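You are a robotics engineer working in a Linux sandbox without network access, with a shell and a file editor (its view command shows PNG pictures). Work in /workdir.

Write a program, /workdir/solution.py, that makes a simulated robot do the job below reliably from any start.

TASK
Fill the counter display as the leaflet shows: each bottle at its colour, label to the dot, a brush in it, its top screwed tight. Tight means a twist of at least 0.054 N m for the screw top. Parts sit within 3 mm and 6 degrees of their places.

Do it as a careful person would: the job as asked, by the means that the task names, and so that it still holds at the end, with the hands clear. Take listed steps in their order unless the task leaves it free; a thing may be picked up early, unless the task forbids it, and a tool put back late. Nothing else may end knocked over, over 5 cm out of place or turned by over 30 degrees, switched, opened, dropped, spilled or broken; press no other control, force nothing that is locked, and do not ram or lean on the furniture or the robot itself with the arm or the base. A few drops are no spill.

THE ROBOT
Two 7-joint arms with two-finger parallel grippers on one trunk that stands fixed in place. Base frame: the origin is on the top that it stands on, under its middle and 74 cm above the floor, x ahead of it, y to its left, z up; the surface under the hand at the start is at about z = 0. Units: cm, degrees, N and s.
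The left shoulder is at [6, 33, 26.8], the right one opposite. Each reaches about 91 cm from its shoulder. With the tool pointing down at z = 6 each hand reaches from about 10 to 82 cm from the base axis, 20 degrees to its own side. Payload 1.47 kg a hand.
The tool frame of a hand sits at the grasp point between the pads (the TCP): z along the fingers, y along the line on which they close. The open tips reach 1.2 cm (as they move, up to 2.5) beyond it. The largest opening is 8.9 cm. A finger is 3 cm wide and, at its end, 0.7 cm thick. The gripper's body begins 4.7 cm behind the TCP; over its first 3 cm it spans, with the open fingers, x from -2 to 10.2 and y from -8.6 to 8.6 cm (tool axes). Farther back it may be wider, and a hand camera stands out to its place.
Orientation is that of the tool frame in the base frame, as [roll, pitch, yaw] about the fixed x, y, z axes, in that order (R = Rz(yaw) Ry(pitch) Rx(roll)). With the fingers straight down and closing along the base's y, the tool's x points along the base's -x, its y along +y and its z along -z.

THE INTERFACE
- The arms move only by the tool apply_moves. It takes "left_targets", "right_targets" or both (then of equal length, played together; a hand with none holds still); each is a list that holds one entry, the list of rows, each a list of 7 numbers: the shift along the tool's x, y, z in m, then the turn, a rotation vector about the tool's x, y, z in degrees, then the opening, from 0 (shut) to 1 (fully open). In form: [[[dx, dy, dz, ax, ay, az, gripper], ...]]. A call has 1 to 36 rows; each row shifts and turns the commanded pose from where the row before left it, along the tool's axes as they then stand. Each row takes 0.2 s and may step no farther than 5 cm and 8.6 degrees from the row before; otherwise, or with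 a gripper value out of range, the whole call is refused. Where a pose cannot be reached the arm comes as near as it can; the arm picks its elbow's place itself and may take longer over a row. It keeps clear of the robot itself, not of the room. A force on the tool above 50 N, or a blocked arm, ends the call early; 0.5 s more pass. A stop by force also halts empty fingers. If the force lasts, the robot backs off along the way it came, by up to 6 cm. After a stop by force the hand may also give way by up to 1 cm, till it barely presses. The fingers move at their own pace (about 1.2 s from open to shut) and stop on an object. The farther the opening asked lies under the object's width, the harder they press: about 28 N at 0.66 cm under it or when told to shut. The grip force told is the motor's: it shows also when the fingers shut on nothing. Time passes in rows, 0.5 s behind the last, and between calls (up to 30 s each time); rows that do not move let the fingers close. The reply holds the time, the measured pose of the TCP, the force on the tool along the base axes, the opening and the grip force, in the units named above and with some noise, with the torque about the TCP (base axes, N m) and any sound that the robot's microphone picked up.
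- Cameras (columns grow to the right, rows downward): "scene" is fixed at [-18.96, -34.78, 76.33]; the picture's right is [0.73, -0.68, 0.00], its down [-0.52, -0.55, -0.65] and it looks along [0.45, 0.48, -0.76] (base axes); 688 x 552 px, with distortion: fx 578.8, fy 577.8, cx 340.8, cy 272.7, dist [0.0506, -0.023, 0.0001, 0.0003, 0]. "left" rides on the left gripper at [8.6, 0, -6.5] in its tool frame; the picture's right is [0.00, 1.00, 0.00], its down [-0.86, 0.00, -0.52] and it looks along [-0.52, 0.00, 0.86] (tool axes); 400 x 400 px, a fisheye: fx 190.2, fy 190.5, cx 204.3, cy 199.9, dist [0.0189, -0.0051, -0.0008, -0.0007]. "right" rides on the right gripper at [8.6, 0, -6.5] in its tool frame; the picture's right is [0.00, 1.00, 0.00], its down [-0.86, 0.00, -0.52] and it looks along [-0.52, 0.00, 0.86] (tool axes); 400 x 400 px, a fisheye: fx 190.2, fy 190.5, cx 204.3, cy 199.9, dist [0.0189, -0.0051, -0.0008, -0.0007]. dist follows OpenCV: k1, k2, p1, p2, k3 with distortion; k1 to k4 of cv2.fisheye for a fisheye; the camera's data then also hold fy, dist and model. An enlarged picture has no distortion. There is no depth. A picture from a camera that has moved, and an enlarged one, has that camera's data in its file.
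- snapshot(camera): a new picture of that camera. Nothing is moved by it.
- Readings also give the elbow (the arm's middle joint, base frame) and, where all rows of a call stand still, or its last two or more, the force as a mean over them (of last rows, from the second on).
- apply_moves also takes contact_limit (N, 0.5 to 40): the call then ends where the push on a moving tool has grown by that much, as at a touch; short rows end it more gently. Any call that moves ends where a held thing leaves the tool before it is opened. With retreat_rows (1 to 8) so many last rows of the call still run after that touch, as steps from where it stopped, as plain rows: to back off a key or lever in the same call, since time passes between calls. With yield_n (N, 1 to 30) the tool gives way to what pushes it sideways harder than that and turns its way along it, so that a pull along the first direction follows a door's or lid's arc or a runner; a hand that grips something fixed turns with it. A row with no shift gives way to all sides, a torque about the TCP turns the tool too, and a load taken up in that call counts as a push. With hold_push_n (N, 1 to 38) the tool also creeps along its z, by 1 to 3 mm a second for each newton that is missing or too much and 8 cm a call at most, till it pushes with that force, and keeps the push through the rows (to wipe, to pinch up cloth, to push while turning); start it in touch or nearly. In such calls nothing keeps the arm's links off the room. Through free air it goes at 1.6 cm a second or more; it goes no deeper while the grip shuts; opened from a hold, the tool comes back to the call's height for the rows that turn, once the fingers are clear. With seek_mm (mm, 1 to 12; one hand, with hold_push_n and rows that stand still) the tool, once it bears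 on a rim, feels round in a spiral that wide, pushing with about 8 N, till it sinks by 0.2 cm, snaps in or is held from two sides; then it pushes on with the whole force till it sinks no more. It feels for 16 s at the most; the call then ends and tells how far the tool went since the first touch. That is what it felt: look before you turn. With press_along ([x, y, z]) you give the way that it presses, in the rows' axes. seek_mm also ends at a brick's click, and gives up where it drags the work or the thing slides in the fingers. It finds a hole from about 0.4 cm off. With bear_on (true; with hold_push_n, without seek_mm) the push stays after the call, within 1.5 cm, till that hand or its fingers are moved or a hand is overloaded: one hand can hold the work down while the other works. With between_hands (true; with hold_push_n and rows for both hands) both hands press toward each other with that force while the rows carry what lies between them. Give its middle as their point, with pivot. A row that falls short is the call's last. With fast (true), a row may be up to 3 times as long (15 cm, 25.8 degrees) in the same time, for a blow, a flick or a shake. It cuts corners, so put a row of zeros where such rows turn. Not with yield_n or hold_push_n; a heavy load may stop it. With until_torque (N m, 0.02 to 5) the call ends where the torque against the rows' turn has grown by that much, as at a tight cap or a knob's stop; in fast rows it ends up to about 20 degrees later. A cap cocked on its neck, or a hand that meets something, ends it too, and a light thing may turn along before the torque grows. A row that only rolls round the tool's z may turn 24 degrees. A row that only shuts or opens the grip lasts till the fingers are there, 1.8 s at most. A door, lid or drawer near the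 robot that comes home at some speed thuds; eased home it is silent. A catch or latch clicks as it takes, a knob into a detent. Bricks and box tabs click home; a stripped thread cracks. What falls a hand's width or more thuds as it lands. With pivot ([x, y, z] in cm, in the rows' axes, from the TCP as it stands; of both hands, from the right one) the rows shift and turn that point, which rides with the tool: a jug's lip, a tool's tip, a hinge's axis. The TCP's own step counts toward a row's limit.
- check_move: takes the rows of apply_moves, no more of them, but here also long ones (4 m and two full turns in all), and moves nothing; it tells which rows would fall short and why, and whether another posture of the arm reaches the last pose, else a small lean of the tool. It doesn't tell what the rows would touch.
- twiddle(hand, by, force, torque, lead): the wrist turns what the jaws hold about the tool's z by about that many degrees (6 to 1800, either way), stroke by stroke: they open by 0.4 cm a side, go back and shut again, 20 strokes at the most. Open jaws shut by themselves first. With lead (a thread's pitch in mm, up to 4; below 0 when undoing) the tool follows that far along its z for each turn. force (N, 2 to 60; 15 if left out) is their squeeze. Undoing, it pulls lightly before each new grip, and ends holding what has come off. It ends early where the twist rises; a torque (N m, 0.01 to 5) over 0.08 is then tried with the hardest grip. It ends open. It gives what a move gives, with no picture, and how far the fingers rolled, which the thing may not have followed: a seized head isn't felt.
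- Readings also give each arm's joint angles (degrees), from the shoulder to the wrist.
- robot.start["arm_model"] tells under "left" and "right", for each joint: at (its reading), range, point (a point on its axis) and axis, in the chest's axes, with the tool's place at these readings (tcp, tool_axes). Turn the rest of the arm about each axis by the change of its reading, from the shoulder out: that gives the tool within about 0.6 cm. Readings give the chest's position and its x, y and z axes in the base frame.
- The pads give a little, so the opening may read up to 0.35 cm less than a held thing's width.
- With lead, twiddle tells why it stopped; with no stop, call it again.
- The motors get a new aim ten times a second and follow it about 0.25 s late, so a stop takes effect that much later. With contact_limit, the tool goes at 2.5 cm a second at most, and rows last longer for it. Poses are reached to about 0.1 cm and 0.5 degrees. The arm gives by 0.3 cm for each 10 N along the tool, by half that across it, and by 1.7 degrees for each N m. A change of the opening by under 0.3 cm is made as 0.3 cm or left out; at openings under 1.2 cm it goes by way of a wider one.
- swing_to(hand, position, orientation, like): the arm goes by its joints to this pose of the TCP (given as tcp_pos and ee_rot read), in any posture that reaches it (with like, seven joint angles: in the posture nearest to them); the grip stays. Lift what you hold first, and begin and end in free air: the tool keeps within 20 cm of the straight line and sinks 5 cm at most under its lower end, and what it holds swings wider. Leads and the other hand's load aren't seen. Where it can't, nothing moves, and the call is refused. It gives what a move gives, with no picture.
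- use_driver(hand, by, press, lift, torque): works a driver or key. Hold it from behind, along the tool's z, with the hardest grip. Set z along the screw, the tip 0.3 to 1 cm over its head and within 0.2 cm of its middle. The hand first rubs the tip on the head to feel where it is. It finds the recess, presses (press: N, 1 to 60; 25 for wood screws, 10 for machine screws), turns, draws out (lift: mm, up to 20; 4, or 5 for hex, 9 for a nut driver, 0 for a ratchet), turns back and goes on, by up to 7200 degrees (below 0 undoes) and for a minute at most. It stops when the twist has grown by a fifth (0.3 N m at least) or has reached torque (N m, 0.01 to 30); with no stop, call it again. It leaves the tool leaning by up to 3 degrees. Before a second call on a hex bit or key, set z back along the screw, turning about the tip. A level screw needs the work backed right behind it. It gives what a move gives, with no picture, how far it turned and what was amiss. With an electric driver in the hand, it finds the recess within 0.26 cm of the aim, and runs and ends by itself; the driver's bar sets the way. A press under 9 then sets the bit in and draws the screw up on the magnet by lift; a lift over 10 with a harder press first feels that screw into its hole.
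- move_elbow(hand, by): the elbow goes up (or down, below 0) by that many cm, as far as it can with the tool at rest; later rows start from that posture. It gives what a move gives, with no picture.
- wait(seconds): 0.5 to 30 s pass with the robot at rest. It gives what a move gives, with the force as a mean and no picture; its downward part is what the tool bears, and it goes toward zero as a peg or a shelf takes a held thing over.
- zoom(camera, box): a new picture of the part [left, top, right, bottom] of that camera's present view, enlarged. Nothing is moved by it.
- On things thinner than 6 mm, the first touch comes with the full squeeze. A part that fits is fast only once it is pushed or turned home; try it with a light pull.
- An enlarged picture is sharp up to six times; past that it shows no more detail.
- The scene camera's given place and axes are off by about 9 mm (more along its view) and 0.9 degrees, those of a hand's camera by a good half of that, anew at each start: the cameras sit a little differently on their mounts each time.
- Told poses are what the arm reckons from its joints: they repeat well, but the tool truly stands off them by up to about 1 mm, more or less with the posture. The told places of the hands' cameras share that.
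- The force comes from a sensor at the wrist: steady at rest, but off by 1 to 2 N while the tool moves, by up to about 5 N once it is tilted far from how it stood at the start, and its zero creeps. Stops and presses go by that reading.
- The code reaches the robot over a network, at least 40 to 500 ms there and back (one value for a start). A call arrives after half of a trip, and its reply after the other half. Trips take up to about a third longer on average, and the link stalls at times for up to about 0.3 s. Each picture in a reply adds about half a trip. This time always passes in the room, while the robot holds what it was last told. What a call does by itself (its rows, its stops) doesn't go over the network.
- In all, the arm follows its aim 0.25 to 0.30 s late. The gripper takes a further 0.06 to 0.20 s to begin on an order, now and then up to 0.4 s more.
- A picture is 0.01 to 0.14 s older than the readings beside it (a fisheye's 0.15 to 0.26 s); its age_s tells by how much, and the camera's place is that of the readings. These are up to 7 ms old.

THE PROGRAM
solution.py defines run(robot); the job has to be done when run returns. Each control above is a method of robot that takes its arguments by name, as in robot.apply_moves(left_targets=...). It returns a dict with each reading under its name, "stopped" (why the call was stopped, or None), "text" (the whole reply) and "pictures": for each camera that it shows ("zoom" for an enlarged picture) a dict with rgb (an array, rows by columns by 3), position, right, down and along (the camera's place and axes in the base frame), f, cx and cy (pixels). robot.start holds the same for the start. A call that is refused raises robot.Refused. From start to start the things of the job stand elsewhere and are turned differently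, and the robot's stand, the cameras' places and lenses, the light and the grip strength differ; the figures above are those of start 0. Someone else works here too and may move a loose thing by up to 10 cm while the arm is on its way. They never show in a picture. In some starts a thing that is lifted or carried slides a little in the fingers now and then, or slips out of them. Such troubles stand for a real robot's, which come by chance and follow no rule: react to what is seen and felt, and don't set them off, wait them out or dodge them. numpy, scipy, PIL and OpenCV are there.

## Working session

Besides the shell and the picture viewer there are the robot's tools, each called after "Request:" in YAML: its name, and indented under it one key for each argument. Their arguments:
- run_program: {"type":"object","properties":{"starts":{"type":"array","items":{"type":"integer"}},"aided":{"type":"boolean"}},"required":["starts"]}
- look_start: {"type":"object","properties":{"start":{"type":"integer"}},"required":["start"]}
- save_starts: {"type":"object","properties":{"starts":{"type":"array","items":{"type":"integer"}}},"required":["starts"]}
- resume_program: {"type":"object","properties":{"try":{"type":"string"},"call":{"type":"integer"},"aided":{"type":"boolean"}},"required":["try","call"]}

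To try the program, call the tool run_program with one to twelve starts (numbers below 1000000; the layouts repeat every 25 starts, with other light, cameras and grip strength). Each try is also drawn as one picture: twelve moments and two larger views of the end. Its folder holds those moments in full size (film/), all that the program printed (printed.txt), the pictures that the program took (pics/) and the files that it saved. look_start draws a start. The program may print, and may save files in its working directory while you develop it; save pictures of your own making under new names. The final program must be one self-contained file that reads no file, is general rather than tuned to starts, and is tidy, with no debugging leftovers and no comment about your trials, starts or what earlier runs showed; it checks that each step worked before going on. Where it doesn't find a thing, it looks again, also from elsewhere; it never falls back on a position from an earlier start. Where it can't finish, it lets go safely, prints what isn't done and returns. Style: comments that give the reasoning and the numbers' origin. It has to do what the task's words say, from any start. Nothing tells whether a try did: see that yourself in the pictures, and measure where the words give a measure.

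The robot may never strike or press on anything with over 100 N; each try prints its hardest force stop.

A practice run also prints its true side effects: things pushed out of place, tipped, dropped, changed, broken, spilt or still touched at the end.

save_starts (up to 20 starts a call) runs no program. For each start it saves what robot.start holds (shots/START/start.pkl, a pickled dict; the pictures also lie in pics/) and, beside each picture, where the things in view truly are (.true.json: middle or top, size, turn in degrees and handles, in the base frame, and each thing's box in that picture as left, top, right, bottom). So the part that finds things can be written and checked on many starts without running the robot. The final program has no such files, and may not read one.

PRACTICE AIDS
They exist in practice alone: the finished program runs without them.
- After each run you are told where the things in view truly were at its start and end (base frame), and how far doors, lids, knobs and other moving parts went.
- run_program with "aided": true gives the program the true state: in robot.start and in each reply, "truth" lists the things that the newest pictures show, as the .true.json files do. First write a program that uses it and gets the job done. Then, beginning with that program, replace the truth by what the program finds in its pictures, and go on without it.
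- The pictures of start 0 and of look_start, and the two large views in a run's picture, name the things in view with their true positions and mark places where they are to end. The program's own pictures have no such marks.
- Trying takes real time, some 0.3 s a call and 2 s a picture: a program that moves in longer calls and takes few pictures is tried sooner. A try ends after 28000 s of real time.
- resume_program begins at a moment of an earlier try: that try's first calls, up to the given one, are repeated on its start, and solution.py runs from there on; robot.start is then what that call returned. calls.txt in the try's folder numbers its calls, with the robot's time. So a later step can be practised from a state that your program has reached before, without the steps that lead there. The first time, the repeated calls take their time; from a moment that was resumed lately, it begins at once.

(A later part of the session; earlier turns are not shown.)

```bash
cd /workdir; cat src/50_room.py
```

```text
# ======================================================================================
# The room, and ways through it
# ======================================================================================

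# The robot's own fixed parts: the post with its plate, pole and head, and for each arm
# a flange, a column and the plugs behind it.
POLE = Pose((0, 0, 11), rot("y", -16.7))
FIXTURES = [(Pose((0, 0, 2)), (10, 10, 4), 5), (Pose((0, 0, 6)), (8, 8, 5), 4),
            (Pose((-2, 0, 9.3)), (18, 5.6, 3.6), 0), (POLE @ Pose((0, 0, 35)), (3.4, 3.4, 72), 1.7),
            (Pose((-20, 0, 81)), (16, 16, 12), 0)]
for _y in (-33, 33):
    FIXTURES += [(Pose((6, _y, 0.5)), (12.7, 12.7, 1.0), 6.35),
                 (Pose((6, _y, 8)), (9.4, 9.4, 16), 4.7), (Pose((-1, _y, 3)), (7, 5, 4), 1)]

# The balls (x, y, z, radius) round the post and the columns that the robot won't enter.
GUARDED = vec((0, 0, 3.4, 4.6), (0, 0, 8.2, 2.7),
              *[(*POLE.at((0, 0, z)), 1.4) for z in range(0, 60, 3)],
              *[(6 + x, y, z, radius) for y in (-33, 33) for x, z, radius
                in ((1.6, 6.4, 6.5), (-2.5, 6.4, 6.6), (1.6, 14.2, 5.3), (-0.8, 13.3, 6.2))])

# The air to leave round each part. The links get most: the robot picks its elbow's place.
FINGER_AIR, BODY_AIR, LINK_AIR, WALL_AIR = 0.1, 0.5, 2.0, 1.5
# The guards are known to about SURE_AIR; where nothing else goes, the robot is asked for less.
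ROBOT_AIR, SURE_AIR = -0.4, 0.6
TRAVEL_AIR = 1.5    # added on the way from one place to another
SWING_AIR = 1.5     # a swing strays from the planned way, as the robot picks its own posture
HIGHEST_THING = 12.0
# Away from its work a hand stays over the height of a bottle, as one may have been moved.
TRAVEL_FLOOR = 5.2
# The leaflet's stand and two wooden risers stand along the far side of the table.
FURNITURE_FROM, FURNITURE_HEIGHT, RISER_HEIGHT = 40.0, 28.0, 12.0
FAR_SIDE, NEAR_SIDE = 66.0, -38.0   # a wall stands behind them; the robot's back is unseen


class Furniture:
    """All the space on the far side that no picture has seen through.

    A line of sight is free as far as the table, a known thing or the top of a riser.
    """

    def __init__(self):
        self.corner = vec(FURNITURE_FROM - 12, -110, 0.5)
        self.cells = self.corner + grid(*map(np.arange, (62, 221, FURNITURE_HEIGHT + 12)))
        self.unseen = ((self.cells[..., 0] >= FURNITURE_FROM)
                       & (self.cells[..., 2] < FURNITURE_HEIGHT))
        self.carve([], [])

    def carve(self, pictures, things):
        for picture in pictures:
            camera = picture.camera
            depth = cv2.erode(picture.bare, np.ones((2, 2))) * 1000
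            for pose, size, _ in (box for thing in things for box in thing.boxes()):
                if pose.p[0] > FURNITURE_FROM - 15:
                    behind = np.float32(norm(pose.p - camera.p) + max(size) / 2 + 1)
                    depth = np.maximum(depth, behind * picture.cover(pose, vec(*size) + 1.4))
            cells = self.cells[self.unseen]
            free_to = picture.sample(cv2.erode(depth, np.ones((2, 2))), cells)
            before_wood = picture.sample(picture.wood, cells) > 0.9
            over_riser = before_wood & (cells[:, 2] > RISER_HEIGHT + 1)
            self.unseen[self.unseen] = (free_to < norm(cells - camera.p)) & ~over_riser
        # Small clouds in the air are only where the hands stood in the way of each view.
        parts, _ = ndimage.label(ndimage.binary_opening(self.unseen, np.ones((2, 2, 1))))
        filled = (parts > 0) & (np.bincount(parts.ravel())[parts] > 1000)
        self.field = ndimage.distance_transform_edt(~filled) - 0.8

    def distance(self, points):
        cells = np.moveaxis(points - self.corner, -1, 0)
        return ndimage.map_coordinates(self.field, cells, order=1, mode="nearest")


class Room:
    """What is known to be in the hands' way."""

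    def __init__(self, hands):
        self.hands, self.things = hands, []
        # Nothing is assumed about the room beyond the part of the top that was seen.
        self.sides = [-52.0, 52.0]
        self.furniture = Furniture()

    def all(self, kind):
        return [thing for thing in self.things if thing.kind == kind]

    def shift(self, thing, pose):
        """Note a thing's new pose; what sits in it goes along."""
        for rider in self.things:
            if rider.base is thing:
                rider.pose = pose @ thing.pose.inverse() @ rider.pose
        thing.pose = pose

    def ground(self, point):
        """The place under a point: on the table, or on the top of a block."""
        for block in self.things:
            pose, size, _ = block.boxes()[0]
            if block.kind in BLOCKS and within(pose.local(point), 0, vec(*size[:2]) / 2):
                return vec(point[0], point[1], size[2])
        return point * (1, 1, 0)

    def other(self, hand):
        return next(other for other in self.hands if other is not hand)

    def parking(self, hand, work):
        """A posture out of the other hand's way: the arm stands up over its base.

        The shoulder is broad, so it turns its narrow side to work that is close by.
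        """
        to_work = hand.arm.mirror @ (work - hand.arm.shoulder)
        posture = vec(0, -25, 0, 55, 0, 35, 0)
        parked = np.abs(hand.posture - posture)[1:].max() < 20
        posture[0] = hand.posture[0] if parked else np.clip(hand.posture[0], -90, 90)
        if norm(to_work[:2]) < 28:
            narrow = np.clip(heading(to_work), -170, 170)
            if not parked or abs(narrow - posture[0]) > 12:
                posture[0] = narrow
        return hand.posture if parked and posture[0] == hand.posture[0] else posture

    def distance(self, points, solids, floor):
        """From points to a floor, the walls, the furniture and the given solids."""
        x, y, z = np.moveaxis(points, -1, 0)
        d = np.min([y - self.sides[0], self.sides[1] - y, x - NEAR_SIDE, FAR_SIDE - x], axis=0)
        d = np.min([d - WALL_AIR, z - floor, self.furniture.distance(points)], axis=0)
        if not self.things:     # before the table is mapped, things may stand anywhere
            d = np.minimum(d, z - HIGHEST_THING)
        low = z < HIGHEST_THING + 10
        if solids is not None and low.any():
            d[low] = np.minimum(d[low], solids.distance(points[low]))
        return d


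class Obstacles:
    """The room as one arm meets it, with the other arm in a given posture."""

    fixtures = Solids(FIXTURES)

    def __init__(self, room, hand, other_posture, skip=()):
        self.room, self.hand, self.arm = room, hand, hand.arm
        self.floor, self.robot_air = 0.0, ROBOT_AIR
        boxes = [box for thing in room.things if thing not in skip and thing is not hand.load
                 for box in thing.boxes()]
        self.solids = Solids(boxes) if boxes else None
        other = room.other(hand)
        tcp, R, links = other.arm.forward(other_posture[None])
        balls = hand_balls(FULL_OPENING)[FINGER_BALLS // 2 - 5:]
        self.other = np.vstack([np.c_[links[0], BALLS[:, 3] + GUARD],
                                np.c_[Pose(tcp[0], R[0]).at(balls[:, :3]), balls[:, 3] + 2.0]])
        self.guarded = np.vstack([GUARDED, self.other])

    def widened(self, robot_air, floor=0.0):
        wider = copy.copy(self)
        wider.floor, wider.robot_air = floor, robot_air
        return wider

    def for_swings(self, more_air=0.0):
        return self.widened(SWING_AIR + more_air, TRAVEL_FLOOR)

    @staticmethod
    def between(points, radii, others, other_radii):
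        square = (np.sum(points ** 2, axis=-1)[..., None] - 2 * points @ others.swapaxes(-1, -2)
                  + np.sum(others ** 2, axis=-1)[..., None, :])
        return (np.sqrt(np.abs(square)) - radii[:, None] - other_radii).min(axis=(-1, -2))

    def airs_of(self, points, radii, guards, air):
        """For each set of balls, the spare air in the room and toward the robot's guards."""
        room = np.minimum(self.room.distance(points, self.solids, self.floor) - air,
                          self.fixtures.distance(points) - np.minimum(air, BODY_AIR))
        return ((room - radii).min(axis=-1),
                self.between(points, radii + guards, self.guarded[:, :3], self.guarded[:, 3]))

    def hand_airs(self, tcp, R, balls):
        points = tcp[:, None] + balls[:, :3] @ R.swapaxes(1, 2)
        air = np.full(len(balls), BODY_AIR)
        air[:FINGER_BALLS] = FINGER_AIR
        return (*self.airs_of(points, balls[:, 3], balls[:, 4], air), points)

    def arm_airs(self, q, balls):
        tcp, R, links = self.arm.forward(q)
        *airs, points = self.hand_airs(tcp, R, balls)
        moving, thick = BALL_LINK >= 3, BALLS[:, 3] + GUARD
        room, robot = np.minimum(
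            airs, self.airs_of(links[:, moving], BALLS[moving, 3], GUARD, LINK_AIR))
        robot = np.minimum(robot, self.between(links[:, ~moving], thick[~moving],
                                               self.other[:, :3], self.other[:, 3]))
        ends = [(points, balls[:, 3] + balls[:, 4], 4),
                (links[:, BALL_LINK == 6], thick[BALL_LINK == 6], 3),
                (links[:, BALL_LINK == 5], thick[BALL_LINK == 5], 1)]
        for middles, radii, last_link in ends:
            inner = BALL_LINK <= last_link
            robot = np.minimum(robot, self.between(middles, radii, links[:, inner], thick[inner]))
        return room, robot

    def arm_spare(self, q, balls):
        """The spare air in each posture; below zero, something is too close."""
        room, robot = self.arm_airs(q, balls)
        return np.minimum(room, 2 * (robot - self.robot_air))

    def sees(self, posture, camera, target):
        """Whether the line of sight passes everything, this arm included."""
        line = np.linspace(target + UP * 0.5, camera, 40)[:-8]
        width = np.full(len(line), 0.4)
        links = self.arm.forward(posture[None])[2][0]
        blocks = [self.fixtures.distance(line).min() - 0.4,
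                  self.between(line, width, self.other[:, :3], self.other[:, 3] - GUARD),
                  self.between(line, width, links, BALLS[:, 3])]
        if self.solids is not None:
            blocks.append(self.solids.distance(line).min() - 0.4)
        return min(blocks) > 0

    def dots_in_sight(self, display, tool, balls):
        """How many of the display's dots the hand's camera would see well from a pose."""
        camera = Pose(tool.at(CAMERA_PLACE), tool.R @ CAMERA_AXES)
        dots = display.at(DOTS)
        ways = unit(dots - camera.p)
        dots = dots[(ways @ camera.R[:, 2] > 0.62) & (ways[:, 2] < -0.5)]
        if not len(dots):
            return 0
        ends = dots[:, None] + circle(DOT_RADIUS + 0.15, 0.1, 6)
        lines = np.linspace(ends, camera.p, 40, axis=2)[:, :, 1:-7].reshape(len(dots), -1, 3)
        past_hand = self.between(lines, np.full(lines.shape[1], 0.1), tool.at(balls[:, :3]),
                                 balls[:, 3])
        return int(np.sum((past_hand > 0) & (self.solids.distance(lines).min(axis=1) > 0)))

    def way_out(self, posture, balls, more_air=0.0):
        """The nearest posture, in a straight line from this one, that has room for a swing."""
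        wider = self.for_swings(more_air)
        if wider.arm_spare(posture[None], balls)[0] >= 0:
            return posture
        start = self.arm.pose(posture)
        least = min(0.0, self.arm_spare(posture[None], balls)[0] - 0.05)
        ways = vec(UP, *[unit(level(yaw) + UP * rise)
                         for rise in (1, 0) for yaw in range(0, 360, 30)])
        q = np.tile(posture, (len(ways), 1))
        for distance in range(2, 21, 2):
            reached = self.arm.follow(q, Pose(start.p + distance * ways, start.R))
            fine = (self.arm.slack(reached) > 1) & (np.abs(reached - q).max(axis=1) < 20)
            q, ways = reached[fine], ways[fine]
            fine = self.arm_spare(q, balls) >= least if len(q) else []
            q, ways = q[fine], ways[fine]
            if not len(q):
                return None
            spare = wider.arm_spare(q, balls)
            if spare.max() >= 0:
                return q[spare.argmax()]
        return None

    def postures(self, poses, balls, count=1):
        """The best postures that lead straight through the poses, as (cost, first, last)."""
        path = along_path(poses, 0.8, 20.0)     # a corner may pass between the fingers' balls
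        room, robot, _ = self.hand_airs(np.array([pose.p for pose in path]),
                                        np.array([pose.R for pose in path]), balls)
        if room.min() < 0 or robot.min() < ROBOT_AIR:
            return []
        first = self.arm.inverse(poses[0])
        first = first[self.arm.slack(first) > 3]
        # An upright elbow (third and fifth joint near zero) keeps the arm over the things
        # and clear of the post; a straight wrist or arm makes the joints race, and a wrist
        # that is bent backward has a long way back.
        cost = (np.abs(first[:, [2, 4]]).sum(axis=1) / 120 + np.abs(first[:, 0]) / 400
                + np.maximum(np.abs(first[:, 2]) - 55, 0) / 40
                + np.abs(first - self.hand.posture).max(axis=1) / 500
                + np.clip(25 - first[:, 5], 0, 25) / 10
                + np.maximum(50 - first[:, 3], 0) / 10)
        for failed in self.hand.failed_postures:
            distance, turned = self.arm.pose(failed).gap(poses[0])
            cost += (5 * np.maximum(1 - np.abs(first - failed).max(axis=1) / 40, 0)
                     + 2 * (distance < HOVER + 1 and turned < 10))
        alive, q = np.arange(len(first)), first
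        least = np.tile(vec(1.5, SWING_AIR + 0.5), (len(first), 1))
        path = along_path(poses, 3.0, 20.0)
        for pose in path:
            if not len(alive):
                return []
            reached = self.arm.follow(q, pose)
            fine = (self.arm.slack(reached) > 2) & (np.abs(reached - q).max(axis=1) < 30)
            alive, q = alive[fine], reached[fine]
            if len(alive):
                least[alive] = np.minimum(least[alive], np.transpose(self.arm_airs(q, balls)))
                cost[alive] += np.maximum(10 - self.arm.slack(q), 0) / (10 * len(path))
                fine = np.all(least[alive] >= (0, ROBOT_AIR), axis=1)
                alive, q = alive[fine], q[fine]
        cost = (cost[alive] + (vec(1.5, SWING_AIR + 0.5) - least[alive]) @ (0.8, 1.0)
                + 3 * np.maximum(SURE_AIR - least[alive, 1], 0))
        best = ((cost[i], first[alive[i]], q[i]) for i in np.argsort(cost)[:count + 1])
        return list(itertools.islice((ends for ends in best if all(
            self.way_out(end, balls) is not None for end in ends[1:len(poses) + 1])), count))

    def free_roll(self, posture, way):
        """How many degrees the tool can turn about a top, one way (1) or the other (-1)."""
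        start, q = self.arm.pose(posture), [posture]
        for angle in range(15, 346, 15):
            pose = Pose(start.p, rot("z", -way * angle) @ start.R)
            reached = self.arm.follow(q[-1][None], pose)[0]
            if self.arm.slack(reached) < 1.5 or np.abs(reached - q[-1]).max() > 25:
                break
            q.append(reached)
        balls = hand_balls(TOP_WIDTH + LET_GO["top"])
        spare = self.widened(SURE_AIR).arm_spare(np.array(q), balls)
        return 15 * (np.argmin(np.append(spare >= min(0, spare[0] - 0.05), False)) - 1)

    def route(self, goal, balls, keep_up, seed):
        """Postures that lead from the present one to the goal by straight joint moves.

        keep_up is a direction in the tool frame that has to stay about upright.
        """
        start = self.hand.posture
        ends = np.array([start, goal])
        end_places, end_axes, _ = self.arm.forward(ends)
        end_spares = self.arm_spare(ends, balls) - 0.1
        # The wrist can't change over to its other side (the sixth joint's sign) without a lean.
        lean = 0.9 if start[5] * goal[5] > 0 and seed < 2 else 0.35
        if keep_up is not None:
            lean = min(lean, (end_axes @ keep_up)[:, 2].min() - 0.05)

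        def is_free(a, b):
            q = np.linspace(a, b, int(np.abs(b - a)[:6].max() / 2 + abs(b - a)[6] / 6) + 3)
            tcp, R, _ = self.arm.forward(q)
            if keep_up is not None and (R @ keep_up)[:, 2].min() < lean:
                return False
            # Near either end the way can't be roomier than that end itself.
            gain = 0.1 + 0.1 * np.maximum(-end_spares, 0)
            need = (end_spares + gain * norm(tcp[:, None] - end_places)).min(axis=1)
            need = np.minimum(need, TRAVEL_AIR if seed < 2 else 0.3)
            return all((self.arm_spare(q[part], balls) >= need[part]).all()
                       for part in (np.s_[::5], np.s_[:]))

        def raised(q, by):
            pose = self.arm.pose(q).shifted(by)
            if keep_up is not None and lean > 0.5:
                now = pose.R @ keep_up
                pose.R = turn(np.degrees(np.cross(now, UP))) @ pose.R
            return self.arm.follow(q[None], pose, 8)[0]

        if is_free(start, goal):
            return [goal]
        # Two trees grow from the ends: first just upward, then by turns from a twig and toward
        # a place between the ends, ever more at random.
        random = np.random.default_rng(seed)
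        trees = [[[start]], [[goal]]]
        for attempt in range(1200):
            smaller = min(trees, key=len)
            if attempt < 8:
                via = raised(ends[attempt % 2], UP * (5, 10, 16, 24)[attempt // 2])
            elif attempt % 2 and attempt > 60:
                twig = smaller[random.integers(len(smaller))][-1]
                via = raised(twig + random.normal(0, 15, 7), random.normal(2 * UP, 3))
            else:
                spread = min(attempt / 2, 50)
                via = start + random.uniform(-0.1, 1.1) * (goal - start)
                via = raised(via + random.normal(0, spread, 7), UP * random.uniform(0, 15))
            if self.arm.slack(via) < 3 or self.arm_spare(via[None], balls)[0] < 0:
                continue
            links = [next((branch for branch in sorted(tree, key=lambda b: (
                len(b) * 15 + norm(b[-1] - via)))[:3] if is_free(branch[-1], via)), None)
                for tree in trees]
            if all(links):
                way = links[0] + [via] + links[1][::-1]
                for i in range(len(way) - 2, 0, -1):
                    if is_free(way[i - 1], way[i + 1]):
                        del way[i]
                return way[1:]
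            for tree, branch in zip(trees, links):
                if branch:
                    tree.append(branch + [via])
        return None


def ranked(options, solve, usual=0.5):
    """Solutions in the order of their whole cost, solving no more options than needed.

    options are (cost, option); solve(option) gives None or (further cost, solution). An
    option that is still unsolved is taken to have the usual further cost.
    """
    solved = []
    for index, (cost, option) in enumerate(sorted(options, key=lambda pair: pair[0])[:1500]):
        while solved and solved[0][0] < cost + usual:
            yield heapq.heappop(solved)[2]
        answer = solve(option)
        if answer is not None:
            heapq.heappush(solved, (cost + answer[0], index, answer[1]))
    yield from (solution for _, _, solution in sorted(solved))


class Mover:
    """Takes a hand to a posture, after the other arm has got out of the way."""

    def __init__(self, room):
        self.room, self.working = room, None

    def obstacles(self, hand, work=None, skip=()):
        """With the other arm as it stands, or as it will be parked for work at this place."""
        other = self.room.other(hand)
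        posture = other.posture if work is None else self.room.parking(other, work)
        return Obstacles(self.room, hand, posture, skip)

    @staticmethod
    def balls(hand):
        balls = hand_balls(hand.asked if hand.load is None else hand.opening)
        return balls if hand.load is None else with_load(balls, hand.load.kind, hand.hold)

    def travel(self, hand, goal, pose=None):
        """Swing to a posture; out of a cramped place and into one, go in a straight line."""
        obstacles, balls = self.obstacles(hand), self.balls(hand)
        pose = pose or hand.arm.pose(goal)
        is_open_bottle = hand.load is not None and hand.load.kind == "bottle"
        for attempt in range(4):
            more_air = (0.0, 1.5, 0.0, 3.0)[attempt]
            out, entry = (obstacles.way_out(q, balls, more_air) for q in (hand.posture, goal))
            if out is not None and np.any(out != hand.posture):
                by = hand.arm.pose(out).p - hand.arm.pose(hand.posture).p
                hand.move(hand.aim.shifted(by), rest=0)
            way = obstacles.for_swings(more_air).route(
                goal if entry is None else entry, balls,
                hand.hold.R[:, 2] if is_open_bottle else None, attempt)
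            try:
                for posture in self.short_swings(hand, way or []):
                    self.swing(hand, posture, pose if np.all(posture == goal) else None)
            except Refusal:
                continue
            if way is not None:
                if np.any(way[-1] != goal):
                    hand.move(pose, rest=0)
                return
        hand.failed_postures.append(goal)
        raise Trouble(f"there is no free way for the {hand.side} arm")

    def swing(self, hand, posture, pose, halvings=2):
        """What the robot refuses in one swing, it often does in two."""
        try:
            hand.swing(posture, pose)
        except Refusal:
            if not halvings or np.abs(posture - hand.posture).max() < 10:
                raise
            self.swing(hand, (hand.posture + posture) / 2, None, halvings - 1)
            self.swing(hand, posture, pose, halvings - 1)
        if np.abs(posture - hand.posture).max() > 35:
            dbg("OTHER POSTURE", posture, hand.posture)  # DBG
            raise Refusal("the robot chose another posture, from which the way isn't checked")

    @staticmethod
    def short_swings(hand, way):
        """The way in swings so short that the robot takes them instead of finding its own."""
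        for a, b in zip([hand.posture] + way, way):
            for count in itertools.count(1):
                q = np.linspace(a, b, 4 * count + 1)
                tcp = hand.arm.forward(q)[0]
                bulge = tcp[2::4] - (tcp[:-1:4] + tcp[4::4]) / 2
                if norm(bulge).max() < 8 and bulge[:, 2].min() > -2:
                    break
            yield from (*q[4:-1:4], b)

    def park(self, hand, work):
        posture = self.room.parking(hand, work)
        if np.abs(posture - hand.posture).max() < 1:
            return None
        q = np.linspace(np.append(hand.posture[0], posture[1:]), posture, 12)
        if self.obstacles(hand).for_swings().arm_spare(q, self.balls(hand)).min() >= 0:
            with contextlib.suppress(Trouble):
                return self.travel(hand, posture)
        self.stand_back(self.room.other(hand))
        return self.travel(hand, posture)

    def stand_back(self, hand):
        """Take a hand to its own side, so that the other shoulder has room to turn."""
        obstacles = self.obstacles(hand)
        for yaw in (0, 45, -45, 90, -90, 180):
            pose = Pose((32, 0.6 * hand.arm.shoulder[1], 26), rot("z", yaw) @ hand.aim.R)
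            for _, posture, _ in obstacles.postures([pose], self.balls(hand)):
                return self.travel(hand, posture, pose)
        return None

    def go(self, hand, posture, pose, work):
        self.park(self.room.other(hand), work)
        self.working = hand
        self.travel(hand, posture, pose)

    def cost_of(self, hand):
        """Changing hands takes time."""
        return 0.0 if hand is self.working else 0.8
```

```bash
cd /workdir; cat dev/wrap.py dev/few.py dev/full.py dev/drop1.py dev/env.py dev/build.py; cat dev/j1.py
```

```text
# ---- development wrapper ----
import pickle as _pk, time as _tm, sys as _sys, traceback as _tb
np.set_printoptions(precision=2,suppress=True,linewidth=250)
_S={'log':[],'t':0,'f':None,'truth':None,'link':None}
def dbg(*a):
    if _S['f'] is None: _S['f']=open('trace.txt','w')
    print('%.0f'%_S['t'],*[round(float(x),2) if isinstance(x,(float,np.floating)) else x for x in a],file=_S['f'],flush=True)
_call=Link.call
def _logged(self,control,**a):
    _S['link']=self; q0=control=='swing_to' and self.readings[a['hand']+'_joint angles']
    try: r=_call(self,control,**a)
    except Trouble as e:
        h=a.get('hand'); dbg('REFUSED',control,e,h and np.array(a.get('like',[])),h and self.readings[h+'_joint angles'],h and self.readings[('left' if h=='right' else 'right')+'_joint angles']); raise
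    _S['t']=self.readings['time']; _S['n']=_S.get('n',0)+1
    if control=='swing_to':
        _S.setdefault('swings',[]).append(dict(t=_S['t'],hand=a['hand'],q0=q0,like=a['like'],q1=r[a['hand']+'_joint angles'],oq=r[('left' if a['hand']=='right' else 'right')+'_joint angles'],stopped=r['stopped']))
        if r['stopped'] and 'force' in r['stopped']: dbg('CRASH',_S['swings'][-1],r[a['hand']+'_wrist_force'])
    if r.get('truth') is not None: _S['truth']=r['truth']
    odd=[l for l in r['text'].split('\n') if not l.startswith(('left_','right_','chest','time','left joints','right joints','head pan','stops so far')) and 'changed by as much' not in l]
    odd=[l[:200] for l in odd]
    if odd and control not in('snapshot','zoom'): dbg('  TEXT',control,odd)
    if control in('snapshot','zoom'): _S['data']={k:v for k,v in list(r['pictures'].values())[0].items() if k!='rgb'}
    return r
Link.call=_logged
def _wrap_pic(name):
    f=getattr(Hand,name)
    def g(self,*a):
        p=f(self,*a)
        if p is not None:
            p.n=len(_S['log']); fr=_sys._getframe(1)
            _S['log'].append(dict(tag=fr.f_code.co_name,up=fr.f_back.f_code.co_name,side=self.side,data=_S['data'],tool=(p.tool.p,p.tool.R),truth=_S['truth'],t=_S['t'],args=a,q=self.posture,oq=np.array(self.link.readings[('left' if self.side=='right' else 'right')+'_joint angles']),w=self.opening,load=self.load and (self.load.kind,self.hold.p,self.hold.R),call=_S['n']))
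            _S.setdefault('mounts',{})[self.side]=self.mount
        return p
    setattr(Hand,name,g)
_wrap_pic('snapshot'); _wrap_pic('zoom')
def _finish(main):
    def run(robot):
        t0=_tm.time(); _S['start']={k:v for k,v in robot.start.items() if k!='pictures'}
        try: main(robot)
        except Exception: dbg(_tb.format_exc()); print(_tb.format_exc()[-600:])
        _pk.dump(dict(swings=_S.get('swings'),log=_S['log'],start=_S['start'],mounts={s:(m.place,m.twist) for s,m in _S.get('mounts',{}).items()}),open('log.pkl','wb')); dbg('END real',_tm.time()-t0,'cpu',_tm.process_time())
    return run
if 'run' in globals(): run=_finish(run)
def _state(job):
    def P(p): return p and (p.p,p.R)
    T=job.room.things
    return dict(things=[dict(kind=t.kind,pose=P(t.pose),base=T.index(t.base) if t.base in T else None,home=t.home,marks=t.marks,colour=t.colour) for t in T],
      hands=[dict(side=h.side,load=T.index(h.load) if h.load in T else None,hold=P(h.hold),asked=h.asked,failed=list(h.failed_postures),mount=(h.mount.place,h.mount.twist)) for h in job.room.hands],
      readings={k:v for k,v in job.link.readings.items() if k not in('pictures','truth')},sides=job.room.sides,field=job.room.furniture.field.astype(np.float16),working=job.mover.working and job.mover.working.side,dots=job.eyes.dot_colours)
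def dump(job,name):
    _S['k']=_S.get('k',0)+1
    if _S['k']<12: _pk.dump(_state(job),open('state_%s_%d.pkl'%(name,_S['t']),'wb'))
def truth_of(kind,near):
    N={'bottle':'square bottle','brush':'bottle brush insert','top':'screw top','card':'header card','display':'counter display'}
    T=[t for t in _S['truth'] or [] if t['name']==N[kind]]
    t=min(T,key=lambda t:norm(vec(*t['centre'])-near),default=None)
    return t and (vec(*t['centre'])-near,t['yaw'],t['tilt'])

def _few(**counts):
    def do(self):
        self.finder.look_round(); dump(self,'seen'); _S['few']=True; _S['job']=self
        for kind,n in counts.items():
            if kind=='top' and _S.get('upright_first'):
                for t in self.room.all('top'): t.troubles=-1*t.pose.is_upright
            STEPS[kind]=n; self.step(kind)
    Job.do=do
def _truth(name,near):
    T=[t for t in _S['truth'] or [] if t['name']==name]
    return min(T,key=lambda t:norm(vec(*t['centre'])-near),default=None)
def report(job):
    D=_truth('counter display',vec(0,0,0))
    if not D: return
    P=upright(vec(*D['centre'])*(1,1,0),D['yaw']); d=job.room.all('display')[0].pose
    if abs(wrap(P.yaw-d.yaw))>90: P=P@upright((0,0,0),180)
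    P=P@Pose((0,-3.3,0))
    for name,y in (('square bottle',3.2),('bottle brush insert',3.2),('screw top',3.2),('header card',7.42)):
        out=[]
        for t in _S['truth']:
            c=P.local(t['centre'])
            if t['name']==name and abs(c[0])<16 and -2<c[1]<9: out.append('(%.1f %.1f z%.1f y%d t%d)'%((c[0]%5-2.5) if y<5 else c[0],c[1]-y,c[2],wrap(t['yaw']-D['yaw']),t['tilt']))
        dbg('REPORT',name,*out)
_wd=Job.withdraw
def wd(self):
    _wd(self); d=self.room.all('display')[0]
    self.eyes.close_up(d.pose.at((0,3,5)),17,lambda v: abs(v[2]-.64)*4+3+3*v@d.pose.R[:,1],self.room.things)
    report(self); _wd(self)
Job.withdraw=wd

# test of the recovery: the fingers open for a moment while a thing is carried
_P=dict(bottle=.15,brush=.45,top=.25,card=.5)
_take=Worker.take
def _drop(hand):
    kind=hand.load.kind; at=(hand.pose@hand.hold).p; asked=hand.asked
    hand.grip(hand.width+1.5); hand.grip(asked); dbg('DROP',kind,at); _S['drop']=None; hand.check_load()
def take(self,thing,hand,*a):
    _take(self,thing,hand,*a); _S['drop']=None
    rng=_S.setdefault('rng',np.random.default_rng(int(abs(self.room.all('display')[0].pose.p[0]*1e4))))
    if hand.load is not None and rng.random()<_P[thing.kind] and _S.get('nd'+thing.kind,0)<(1 if thing.kind=='card' else 3):
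        _S['nd'+thing.kind]=_S.get('nd'+thing.kind,0)+1
        if thing.kind=='card' or rng.random()<(.2 if thing.kind=='brush' else .4): _drop(hand)
        else: _S['drop']=(hand,rng.uniform(.15,.8))
Worker.take=take
_swing=Hand.swing
def swing(self,posture,pose=None):
    if _S.get('drop') and _S['drop'][0] is self and self.load is not None:
        _swing(self,self.posture+_S['drop'][1]*(posture-self.posture)); _drop(self)
    _swing(self,posture,pose)
Hand.swing=swing
import sys,glob,pickle,time
sys.path.insert(0,'/workdir/dev')
import build
from mont import mont
exec(compile(build.source(),'sol','exec'))
def dbg(*a,**k): pass
np.set_printoptions(precision=2,suppress=True,linewidth=200)
def rpose(r,h): return Pose(r[h+'_tcp_pos'],Rotation.from_euler('xyz',r[h+'_ee_rot'],degrees=True).as_matrix())
def rundirs(n): return sorted(glob.glob(f'/workdir/runs/{n:03d}_*'),key=lambda d:int(d.split('start')[-1]))
class Run:
    def __init__(s,d):
        s.d=d; s.n=int(d.split('start')[-1]); P=pickle.load(open(d+'/log.pkl','rb')); s.log=P['log']; s.start=P['start']; s.mounts={}
        for h,(p,t) in P['mounts'].items(): m=s.mounts[h]=Mount(); m.place,m.twist=p,t
        s.files=sorted([f for f in glob.glob(d+'/pics/*.png') if '/000_' not in f],key=lambda f:int(f.split('/')[-1].split('_')[0]))[-len(s.log):]
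    def pic(s,i):
        e=s.log[i]; p=Picture(dict(e['data'],rgb=cv2.imread(s.files[i])[:,:,::-1].copy()),Pose(*e['tool']),s.mounts[e['side']]); p.e=e; p.n=i; return p
    def truth(s):
        out=[]
        for e in s.log:
            for t in e['truth'] or []:
                if not any(o['name']==t['name'] and norm(vec(*o['centre'])-t['centre'])<.8 for o in out): out.append(t)
        return out
def runs(*ns): return [Run(d) for n in ns for d in rundirs(n)]
def dump(*a): pass
def truth_of(*a): pass
def load_state(run,name):
    d=run.d if hasattr(run,'d') else run; S=pickle.load(open(sorted(glob.glob(f'{d}/state_{name}*.pkl'))[0],'rb')); st=pickle.load(open(d+'/log.pkl','rb'))['start']
    class R: start=dict(st,**S['readings'],pictures={'left':None,'right':None}); Refused=KeyError
    job=Job(R); room=job.room
    for t in S['things']:
        th=Thing(t['kind'],Pose(*t['pose'])); th.home,th.marks,th.colour=t['home'],t['marks'],t['colour']; room.things.append(th)
    for t,th in zip(S['things'],room.things): th.base=None if t['base'] is None else room.things[t['base']]
    for h,H in zip(S['hands'],room.hands):
        H.load=None if h['load'] is None else room.things[h['load']]; H.hold=h['hold'] and Pose(*h['hold']); H.asked=h['asked']; H.failed_postures=h['failed']; H.mount.place,H.mount.twist=h['mount']
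        if H.side==S['working']: job.mover.working=H
    room.sides=S['sides']; job.eyes.dot_colours=S['dots']
    if S['field'] is not None: room.furniture.field=S['field'].astype(float)
    return job
_S={}
import sys,glob,re
def source(dbg=True):
    s=''.join(open(f).read() for f in sorted(glob.glob('/workdir/src/*.py')))
    if not dbg: s=''.join(l for l in s.splitlines(True) if '# DBG' not in l)
    return s.rstrip()+'\n'
if __name__=='__main__':
    if sys.argv[1]=='final': s=source(False)
    else: s=source()+'\n'+open('/workdir/dev/wrap.py').read()+''.join(open('/workdir/dev/'+f).read() for f in sys.argv[2:])
    open('/workdir/solution.py','w').write(s); compile(s,'solution.py','exec'); print(len(s.splitlines()),'lines')

def run(robot):
    link=Link(robot); link.readings=dict(robot.start,pictures={'left':None,'right':None},arm_model=robot.start.get('arm_model') or _AM)
    h=Hand(link,'right'); h.asked=2.9
    def show(t): print(t,h.reading('wrist_force'),h.reading('ft_torque'),h.opening,h.pose.p,round(h.pose.yaw,1),h.posture.round())
    print('\n'); show('start'); grasp=Pose(R=tool_down(0,30)); w=Wrist(h,None,grasp)
    w.roll(0,rest=4); show('rest')
    link.call('snapshot',camera='right'); link.call('snapshot',camera='scene')
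    for i in range(6): w.roll(8,rest=3); show('forth')
    for i in range(6): w.roll(-8,rest=3); show('back')
```

```bash
cd /workdir; cat src/10_geometry.py src/20_picture.py src/25_fitting.py; sed -n '/^def tip_reach/,$p' src/30_arm.py
```

```text
# ======================================================================================
# Geometry
# ======================================================================================

UP = np.array([0.0, 0.0, 1.0])


def vec(*numbers):
    return np.array(numbers, float)


def norm(v):
    return np.linalg.norm(v, axis=-1)


def unit(v):
    return v / np.maximum(norm(v), 1e-9)[..., None]


def wrap(degrees):
    return (degrees + 180.0) % 360.0 - 180.0


def heading(v):
    return float(np.degrees(np.arctan2(v[1], v[0])))


def level(yaw):
    """The level unit vector with this heading."""
    return vec(np.cos(np.radians(yaw)), np.sin(np.radians(yaw)), 0.0)


def rot(axis, degrees):
    """The turn about the x, y or z axis; an array of angles gives an array of matrices."""
    a = np.radians(degrees)
    k = "xyz".index(axis)
    i, j = (k + 1) % 3, (k + 2) % 3
    R = np.zeros(np.shape(a) + (3, 3))
    R[..., k, k] = 1.0
    R[..., i, i] = R[..., j, j] = np.cos(a)
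    R[..., j, i] = np.sin(a)
    R[..., i, j] = -np.sin(a)
    return R


def turn(rotvec):
    return Rotation.from_rotvec(rotvec, degrees=True).as_matrix()


def rotvec(R):
    return Rotation.from_matrix(R).as_rotvec(degrees=True)


def tool_down(yaw, tilt=0.0, roll=0.0):
    """Fingers down, the camera's side toward the heading yaw.

    A positive tilt leans the tool about its closing line so that the camera rises.
    """
    return rot("z", yaw) @ np.diag([1.0, -1.0, -1.0]) @ rot("y", tilt) @ rot("x", roll)


class Pose:
    """A frame: its place p and its axes, the columns of R."""

    def __init__(self, p=(0, 0, 0), R=None):
        self.p = np.array(p, float)
        self.R = np.eye(3) if R is None else np.array(R, float)

    def __matmul__(self, other):
        return Pose(self.at(other.p), self.R @ other.R)

    def inverse(self):
        return Pose(-self.p @ self.R, self.R.T)

    def at(self, points):
        return np.asarray(points, float) @ self.R.T + self.p

    def local(self, points):
        return (np.asarray(points, float) - self.p) @ self.R

    def shifted(self, by):
        return Pose(self.p + by, self.R)

    def raised(self, by):
        return self.shifted(UP * by)

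    def toward(self, other, share):
        return Pose(self.p + share * (other.p - self.p),
                    self.R @ turn(share * rotvec(self.R.T @ other.R)))

    def gap(self, other):
        """The distance and the angle to another pose."""
        return float(norm(other.p - self.p)), float(norm(rotvec(self.R.T @ other.R)))

    @property
    def yaw(self):
        return heading(self.R[:, 0])

    @property
    def is_upright(self):
        return self.R[2, 2] > 0.9

    @property
    def is_inverted(self):
        return self.R[2, 2] < -0.9


def upright(p, yaw=0.0):
    return Pose(p, rot("z", yaw))


def along_path(poses, step=2.5, angle=12.0):
    """The poses with others filled in, so that no step is longer than given."""
    out = [poses[0]]
    for a, b in zip(poses, poses[1:]):
        distance, turned = a.gap(b)
        n = int(max(1, np.ceil(distance / step), np.ceil(turned / angle)))
        out += [a.toward(b, (i + 1) / n) for i in range(n)]
    return out


def grid(*axes):
    """All points with these x, y and z values, indexed in that order."""
    return np.stack(np.meshgrid(*axes, indexing="ij"), axis=-1).astype(float)


def box_corners(size):
    return grid(*[(-side / 2, side / 2) for side in size]).reshape(-1, 3)


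class Solids:
    """Boxes as (pose, size, rounding); the rounding of their upright edges makes cylinders."""

    def __init__(self, boxes):
        self.axes = np.hstack([pose.R for pose, _, _ in boxes])
        self.offset = np.hstack([pose.p @ pose.R for pose, _, _ in boxes])
        self.half = np.array([size for _, size, _ in boxes], float) / 2
        self.rounding = np.array([rounding for _, _, rounding in boxes], float)

    def distance(self, points):
        """From each point to the nearest box; negative inside one."""
        local = points @ self.axes - self.offset
        d = np.abs(local.reshape(points.shape[:-1] + self.half.shape)) - self.half
        dx, dy, dz = d[..., 0] + self.rounding, d[..., 1] + self.rounding, d[..., 2]
        side = (np.sqrt(np.maximum(dx, 0) ** 2 + np.maximum(dy, 0) ** 2)
                + np.minimum(np.maximum(dx, dy), 0) - self.rounding)
        return (np.sqrt(np.maximum(side, 0) ** 2 + np.maximum(dz, 0) ** 2)
                + np.minimum(np.maximum(side, dz), 0)).min(axis=-1)


# ======================================================================================
# Pictures
# ======================================================================================

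# A hand camera's told place and axes (right, down, along) in the tool frame.
CAMERA_PLACE = vec(8.6, 0.0, -6.5)
CAMERA_AXES = rot("y", -31.13) @ rot("z", 90.0)

# The tints (see Picture.tint) of the green table and of grey under the room's light.
TABLE_TINT, GREY_TINT = vec(0.21, 0.06), vec(0.03, 0.15)


class Mount:
    """How a camera really sits on its hand: its place, and its turn from the told axes."""

    def __init__(self):
        self.place, self.twist = CAMERA_PLACE.copy(), np.zeros(3)


class Picture:
    """A hand camera's picture, whole (a fisheye) or enlarged (a pinhole)."""

    def __init__(self, data, tool, mount):
        self.rgb, self.tool, self.mount = data["rgb"], tool, mount
        self.focal = vec(data["f"], data.get("fy", data["f"]))
        self.middle = vec(data["cx"], data["cy"])
        self.fisheye = data["dist"] if data.get("model") == "fisheye" else None
        u, _, vt = np.linalg.svd(vec(data["right"], data["down"], data["along"]).T)
        self.told_axes = u @ vt

    @property
    def camera(self):
        """The camera's pose. The told axes have more digits than the tool's reading."""
        tool_axes = self.told_axes @ CAMERA_AXES.T
        return Pose(self.tool.p + tool_axes @ self.mount.place,
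                    self.told_axes @ turn(self.mount.twist))

    def pixels(self, v):
        """The pixels at which directions in the camera's frame appear."""
        if self.fisheye is None:
            return v[..., :2] / np.maximum(v[..., 2:], 1e-3) * self.focal + self.middle
        side = np.hypot(v[..., 0], v[..., 1]) + 1e-9
        angle = np.minimum(np.arctan2(side, v[..., 2]), 1.6)
        bent = angle * np.polyval([*self.fisheye[::-1], 1.0], angle * angle)
        return v[..., :2] * (bent / side)[..., None] * self.focal + self.middle

    def project(self, points):
        return self.pixels(self.camera.local(points))

    def inside(self, pixels, border=1):
        size = vec(*self.rgb.shape[1::-1])
        return np.all((pixels >= border) & (pixels <= size - 1 - border), axis=-1)

    def read(self, image, pixels):
        """Interpolated values of an image of this picture's size; zero outside it."""
        flat = pixels.reshape(-1, 2).astype(np.float32)
        padded = np.resize(flat, (len(flat) // 1024 + 1, 1024, 2))   # remap takes no long rows
        values = cv2.remap(image, padded, None, cv2.INTER_LINEAR)
        values = values.reshape((-1,) + image.shape[2:])[:len(flat)]
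        return values.reshape(pixels.shape[:-1] + image.shape[2:])

    def sample(self, image, points):
        return self.read(image, self.project(points))

    def cover(self, pose, size):
        """The pixels that a box covers, as far as it lies before the camera."""
        points = pose.at(grid(*[np.linspace(-0.5, 0.5, 7)] * 3).reshape(-1, 3) * size)
        points = points[self.camera.local(points)[:, 2] > 3]
        mask = np.zeros(self.rgb.shape[:2], np.uint8)
        if len(points):
            cv2.fillConvexPoly(mask, cv2.convexHull(np.int32(self.project(points))), 1)
        return mask > 0

    @cached_property
    def logs(self):
        """Logarithms of the colours: their differences don't change with the light."""
        return np.log(cv2.GaussianBlur(self.rgb.astype(np.float32), (0, 0), 0.8) + 10)

    @cached_property
    def tint(self):
        """Per pixel, how green and how warm it is."""
        red, green, blue = cv2.split(self.logs)
        return np.dstack([green - (red + blue) / 2, red - blue])

    @cached_property
    def table(self):
        """The table's tint and brightness here; each picture has a colour cast of its own."""
        tint, bright = self.tint[::3, ::3], self.logs[::3, ::3, 1]
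        like = (norm((tint - TABLE_TINT) / (0.1, 0.4)) < 1) & (bright > 3.8)
        if like.mean() < 0.02:
            return TABLE_TINT, float(np.median(bright))
        return np.median(tint[like], axis=0), float(np.median(bright[like]))

    def unlike(self, tint):
        """0 on a ground of this tint, in light or shade, and 1 on other colours or grey."""
        off = norm((self.tint - tint) / (0.2, 0.5))
        return np.clip((off - 0.2) / 0.6, 0, 1).astype(np.float32)

    @cached_property
    def tinted(self):
        return self.unlike(self.table[0])

    @cached_property
    def apart(self):
        """As tinted, for whole pictures: a small green thing shows mainly by being dark."""
        bright, weight = self.logs[..., 1], self.bare + 1e-3
        around = cv2.GaussianBlur(bright * weight, (0, 0), 8) / cv2.GaussianBlur(weight, (0, 0), 8)
        return np.maximum(self.tinted, np.clip((np.abs(around - bright) - 0.15) / 0.35, 0, 1))

    @cached_property
    def bare(self):
        """1 where the table's tint is seen for certain; dark pixels have no sure tint."""
        bare = (self.tinted < 0.4) & (self.logs[..., 1] > 3.5)
        return cv2.morphologyEx(np.uint8(bare), cv2.MORPH_OPEN, np.ones((3, 3))).astype(np.float32)

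    @cached_property
    def wood(self):
        """1 well inside the warm tint of wood; the margin drops the leaflet's small prints."""
        green, warm = cv2.split(np.float32(self.tint - self.table[0] + TABLE_TINT))
        wood = (warm > 0.45) & (green < 0.17) & (self.logs[..., 1] > 3.6)
        wood = cv2.morphologyEx(np.uint8(wood), cv2.MORPH_OPEN, np.ones((11, 11)))
        return cv2.erode(wood, np.ones((5, 5))).astype(np.float32)

    @cached_property
    def white(self):
        """The weakest colour, as a share of the brightest white in the picture."""
        weakest = cv2.GaussianBlur(self.rgb.min(axis=2).astype(np.float32), (0, 0), 0.7)
        return weakest / max(np.percentile(weakest, 99.5), 1.0)


# ======================================================================================
# Fitting shapes to pictures: first a coarse search, then their outlines
# ======================================================================================

def circle(radius, z, count=24):
    a = np.linspace(0, 2 * np.pi, count, endpoint=False)
    return np.c_[radius * np.cos(a), radius * np.sin(a), np.full(count, z)]


def patch(middle, half, pitch, z):
    """A level square of points about a middle."""
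    steps = pitch * np.arange(-round(half / pitch), round(half / pitch) + 1)
    return grid(middle[0] + steps, middle[1] + steps, [z])[:, :, 0]


def correlate(values, weights):
    return cv2.filter2D(values.astype(np.float32), -1, weights.astype(np.float32),
                        borderType=cv2.BORDER_CONSTANT)


def contrast(inside, outside):
    """Weights that give the mean of one region less the mean of another."""
    return inside / inside.sum() - outside / outside.sum()


def within(local, middle, half):
    return np.all(np.abs(local[..., :2] - middle) <= half, axis=-1)


def best_place(points, scores, yaws, near=None, reach=None):
    """The best score and its pose, from scores(yaw) on a patch of points."""
    barred = 0.0 if near is None else 1e6 * (norm(points[..., :2] - near[:2]) > reach)
    best = (-np.inf, None)
    for yaw in yaws:
        score = scores(yaw) - barred
        i = np.unravel_index(score.argmax(), score.shape)
        if score[i] > best[0]:
            best = (float(score[i]), upright(points[i] * (1, 1, 0), yaw))
    return best


def outline(picture, points, count=64):
    """Points spread along the outline of a convex shape, and its normals in the picture."""
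    pixels = picture.project(points)
    ring = cv2.convexHull(pixels.astype(np.float32), returnPoints=False)[:, 0]
    sides = np.roll(pixels[ring], -1, axis=0) - pixels[ring]
    ends = np.cumsum(norm(sides))
    places = (np.arange(count) + 0.5) / count * ends[-1]
    i = np.searchsorted(ends, places)
    share = ((ends[i] - places) / norm(sides[i]))[:, None]
    return (share * points[ring[i]] + (1 - share) * points[np.roll(ring, -1)[i]],
            unit(sides[i, ::-1] * (1, -1)))


def slide_on_table(pose, change, about):
    """Shift a pose along x and y and, with a third number, turn it about the vertical."""
    turned = rot("z", np.degrees(change[2]) if len(change) > 2 else 0.0)
    return Pose(about + turned @ (pose.p - about) + (change[0], change[1], 0), turned @ pose.R)


def fit_outline(views, points, pose, freedoms=3, reaches=(0.4, 0.25, 0.15, 0.1), counts=None):
    """Move a convex shape until its outline lies where each view's image falls off.

    views are pairs of a picture and an image of it that is high on the shape. Blur makes a
    shape look larger or smaller all round, so each view's outline may also grow.
    counts(picture, points, normals) may tell which parts of the outline are to be used.
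    Gives the pose, the share of the outline that fits, and the growth.
    """
    for reach in reaches:
        about = pose.at(points.mean(axis=0))
        offsets = np.linspace(-reach, reach, 41)
        slopes, misses, strengths, whole = [], [], [], 0
        for index, (picture, image) in enumerate(views):
            edge, normals = outline(picture, pose.at(points))
            scale = picture.focal[0] / picture.camera.local(about)[2]    # pixels to the cm
            pixels = picture.project(edge)
            probes = pixels[:, None] + normals[:, None] * (offsets * scale)[:, None]
            apron = normals[:, None] * max(1.5, 0.04 * scale)
            fall = picture.read(image, probes - apron) - picture.read(image, probes + apron)
            used = counts(picture, edge, normals) if counts else np.full(len(edge), True)
            seen, whole = used & picture.inside(probes, 3).all(axis=1), whole + used.sum()
            fall *= 1 - 0.3 * (offsets / reach) ** 2
            peak = np.maximum(fall - 0.7 * fall.max(axis=1, keepdims=True), 0) + 1e-9
            peak[np.abs(offsets - offsets[fall.argmax(axis=1), None]) > 0.08] = 0
            misses.append((peak @ offsets / peak.sum(axis=1))[seen])
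            strengths.append(fall.max(axis=1)[seen])
            nudged = [slide_on_table(pose, change, about).at(pose.local(edge))
                      for change in 0.01 * np.eye(freedoms)]
            slope = [np.sum((picture.project(p) - pixels) * normals, axis=1) / (0.01 * scale)
                     for p in nudged]
            growth = np.tile(np.arange(len(views)) == index, (len(edge), 1))
            slopes.append(np.c_[np.transpose(slope), growth][seen])
        slopes, misses, strengths = map(np.concatenate, (slopes, misses, strengths))
        sharp = strengths > 0.12
        if sharp.sum() < 12:
            return pose, 0.0, 0.0
        weights = sharp * np.minimum(strengths, 0.4) / 0.4
        damping = np.diag([0.05] * freedoms + [3.0] * len(views))
        left = misses * 0
        for _ in range(5):
            robust = weights / (1 + (left / (0.2 * reach)) ** 2)
            change = np.linalg.solve(slopes.T * robust @ slopes + damping,
                                     slopes.T @ (robust * misses))
            left = misses - slopes @ change
        pose = slide_on_table(pose, change[:freedoms], about)
    fitting = np.sum(sharp & (np.abs(left) < 0.6 * reach))
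    return pose, fitting / max(len(sharp), 0.62 * whole), float(change[freedoms:].mean())


def tip_reach(opening):
    """How far the tips stand beyond the TCP: they swing on links of 5.5 cm."""
    return np.sqrt(5.5 ** 2 - (opening / 2 - 0.85) ** 2) - 3.0


def hand_balls(opening):
    """Balls that cover the hand: pads (3.1 by 0.7 cm), the bars behind them, the links."""
    tip, y = tip_reach(opening), opening / 2
    finger = [(x, y + 0.35, tip - back, 0.36, GUARD)
              for x in (-1.2, 0, 1.2) for back in (0.36, 1.7, 3.2)]
    finger += [(0, y + 0.7, tip - 1.6, 0.8, 0.9), (0, y + 0.7, tip - 3.0, 0.8, 0.9),
               (0, y + 1.2, tip - 4.6, 1.5, 0.6), (0, y + 3.0, tip - 5.9, 1.0, 0.4),
               (0, 5.0 + 0.62 * y, -3.6 - 0.7 * y, 1.0, 0.4)]
    finger = np.array(finger, float)
    return np.vstack([finger, finger * (1, -1, 1, 1, 1), BODY_BALLS])


def with_load(balls, kind, hold):
    """The hand's balls and those of a thing that it holds."""
    load = vec(*LOAD_BALLS[kind])
    return np.vstack([balls, np.c_[hold.at(load[:, :3]), load[:, 3], np.full(len(load), GUARD)]])


class Kinematics:
    """Forward and inverse kinematics of one arm, on arrays of postures in degrees."""

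    def __init__(self, start, side):
        model = start["arm_model"][side]
        self.shoulder = vec(*start["chest position"]) + model["point"][0]
        self.range = np.array(model["range"], float)
        self.mirror = np.diag([1.0, -1.0 if side == "left" else 1.0, 1.0])

    def chain(self, q):
        """Each link's origin and axes, and the TCP, for a right arm at the origin."""
        R, origin, links = np.eye(3), np.zeros((len(q), 3)), []
        for joint, axis in enumerate(JOINT_AXES):
            if joint in (3, 4, 6):
                origin = origin + R @ {3: UPPER_ARM, 4: FOREARM, 6: WRIST_TO_TCP}[joint]
            R = R @ rot(axis, q[:, joint])
            links.append((origin, R))
        return links

    def forward(self, q):
        """The TCP's places, the tool's axes and the middles of the links' balls."""
        links = self.chain(q)
        middles = [origin[:, None] + BALLS[BALL_LINK == link, :3] @ R.swapaxes(1, 2)
                   for link, (origin, R) in enumerate(links, start=1)]
        tcp, R = links[-1]
        return (tcp @ self.mirror + self.shoulder,
                self.mirror @ R @ TOOL_AT_ZERO @ self.mirror,
                np.concatenate(middles, axis=1) @ self.mirror + self.shoulder)

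    def pose(self, q):
        p, R, _ = self.forward(q[None])
        return Pose(p[0], R[0])

    def follow(self, q, pose, rounds=3):
        """Where postures go for a pose nearby: the robot takes the least joint motion.

        Those that don't get there come back as NaN.
        """
        p = (pose.p - self.shoulder) @ self.mirror
        R7 = self.mirror @ pose.R @ self.mirror @ TOOL_AT_ZERO
        for _ in range(rounds):
            links = self.chain(q)
            tcp, R = links[-1]
            axes = np.stack([R[:, :, "xyz".index(axis)]
                             for axis, (_, R) in zip(JOINT_AXES, links)], axis=1)
            arms = tcp[:, None] - np.stack([origin for origin, _ in links], axis=1)
            J = np.concatenate([np.cross(axes, arms), 30 * axes], axis=2)   # 30 cm a radian
            error = np.hstack([p - tcp, 15 * np.cross(R, R7[None], axis=1).sum(axis=2)])
            weights = np.linalg.solve(J.swapaxes(1, 2) @ J + 0.1 * np.eye(6), error[..., None])
            q = q + np.degrees(J @ weights)[..., 0]
        return np.where(norm(error)[:, None] < 0.3, q, np.nan)

    def inverse(self, pose):
        """Postures for a pose, always in the same order; NaN where one doesn't exist.

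        The spare joint is spent on the side of the tool to which the wrist stands off.
        That fixes the wrist and so the elbow's angle; the forearm has to be square to
        the sixth axis, which leaves two swivels, each with two shoulder postures.
        """
        p = self.mirror @ (pose.p - self.shoulder)
        R7 = self.mirror @ pose.R @ self.mirror @ TOOL_AT_ZERO
        q7 = wrap(np.arange(0.0, 360.0, 6.0) - heading(-p @ R7))
        R6 = R7 @ rot("z", -q7)
        wrist = p - R6 @ WRIST_TO_TCP
        a, b = norm(UPPER_ARM), norm(FOREARM)
        with np.errstate(invalid="ignore"):
            q4 = np.degrees(np.arccos(UPPER_ARM @ FOREARM / (a * b))
                            + np.arccos((norm(wrist) ** 2 - a * a - b * b) / (2 * a * b)))
            bend = rot("y", q4)
            line0 = unit(UPPER_ARM + bend @ FOREARM)
            across0 = np.cross([0.0, 1.0, 0.0], line0)
            line, axis6 = unit(wrist), R6[:, :, 1]
            lean = np.sum(line * axis6, axis=1)
            square = axis6 - lean[:, None] * line
            share = (-lean * np.sum(bend[:, :, 2] * line0, axis=1)
                     / (np.sum(bend[:, :, 2] * across0, axis=1) * norm(square)))[:, None]
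            rest = np.sqrt(1 - share ** 2) * np.cross(unit(square), line)
        frame0 = np.stack([line0, across0, np.cross(line0, across0)], axis=1)
        postures = []
        for across in (share * unit(square) + rest, share * unit(square) - rest):
            R3 = np.stack([line, across, np.cross(line, across)], axis=2) @ frame0
            R56 = (R3 @ bend).swapaxes(1, 2) @ R6
            q5 = np.degrees(np.arctan2(-R56[:, 0, 1], R56[:, 1, 1]))
            q6 = wrap(np.degrees(np.arctan2(-R56[:, 2, 0], R56[:, 2, 2])) - 40) + 40
            for s in (1, -1):
                q1 = np.degrees(np.arctan2(s * R3[:, 1, 2], s * R3[:, 0, 2]))
                q2 = s * np.degrees(np.arccos(np.clip(R3[:, 2, 2], -1, 1)))
                q3 = np.degrees(np.arctan2(s * R3[:, 2, 1], -s * R3[:, 2, 0]))
                postures.append(np.stack([q1, q2, q3, q4, q5, q6, q7], axis=1))
        return np.concatenate(postures)

    def slack(self, q):
        """Degrees left to the nearest joint limit; negative for a posture that is NaN."""
        left = np.minimum(q - self.range[:, 0], self.range[:, 1] - q)
        return np.nan_to_num(left, nan=-1.0).min(axis=-1)
```

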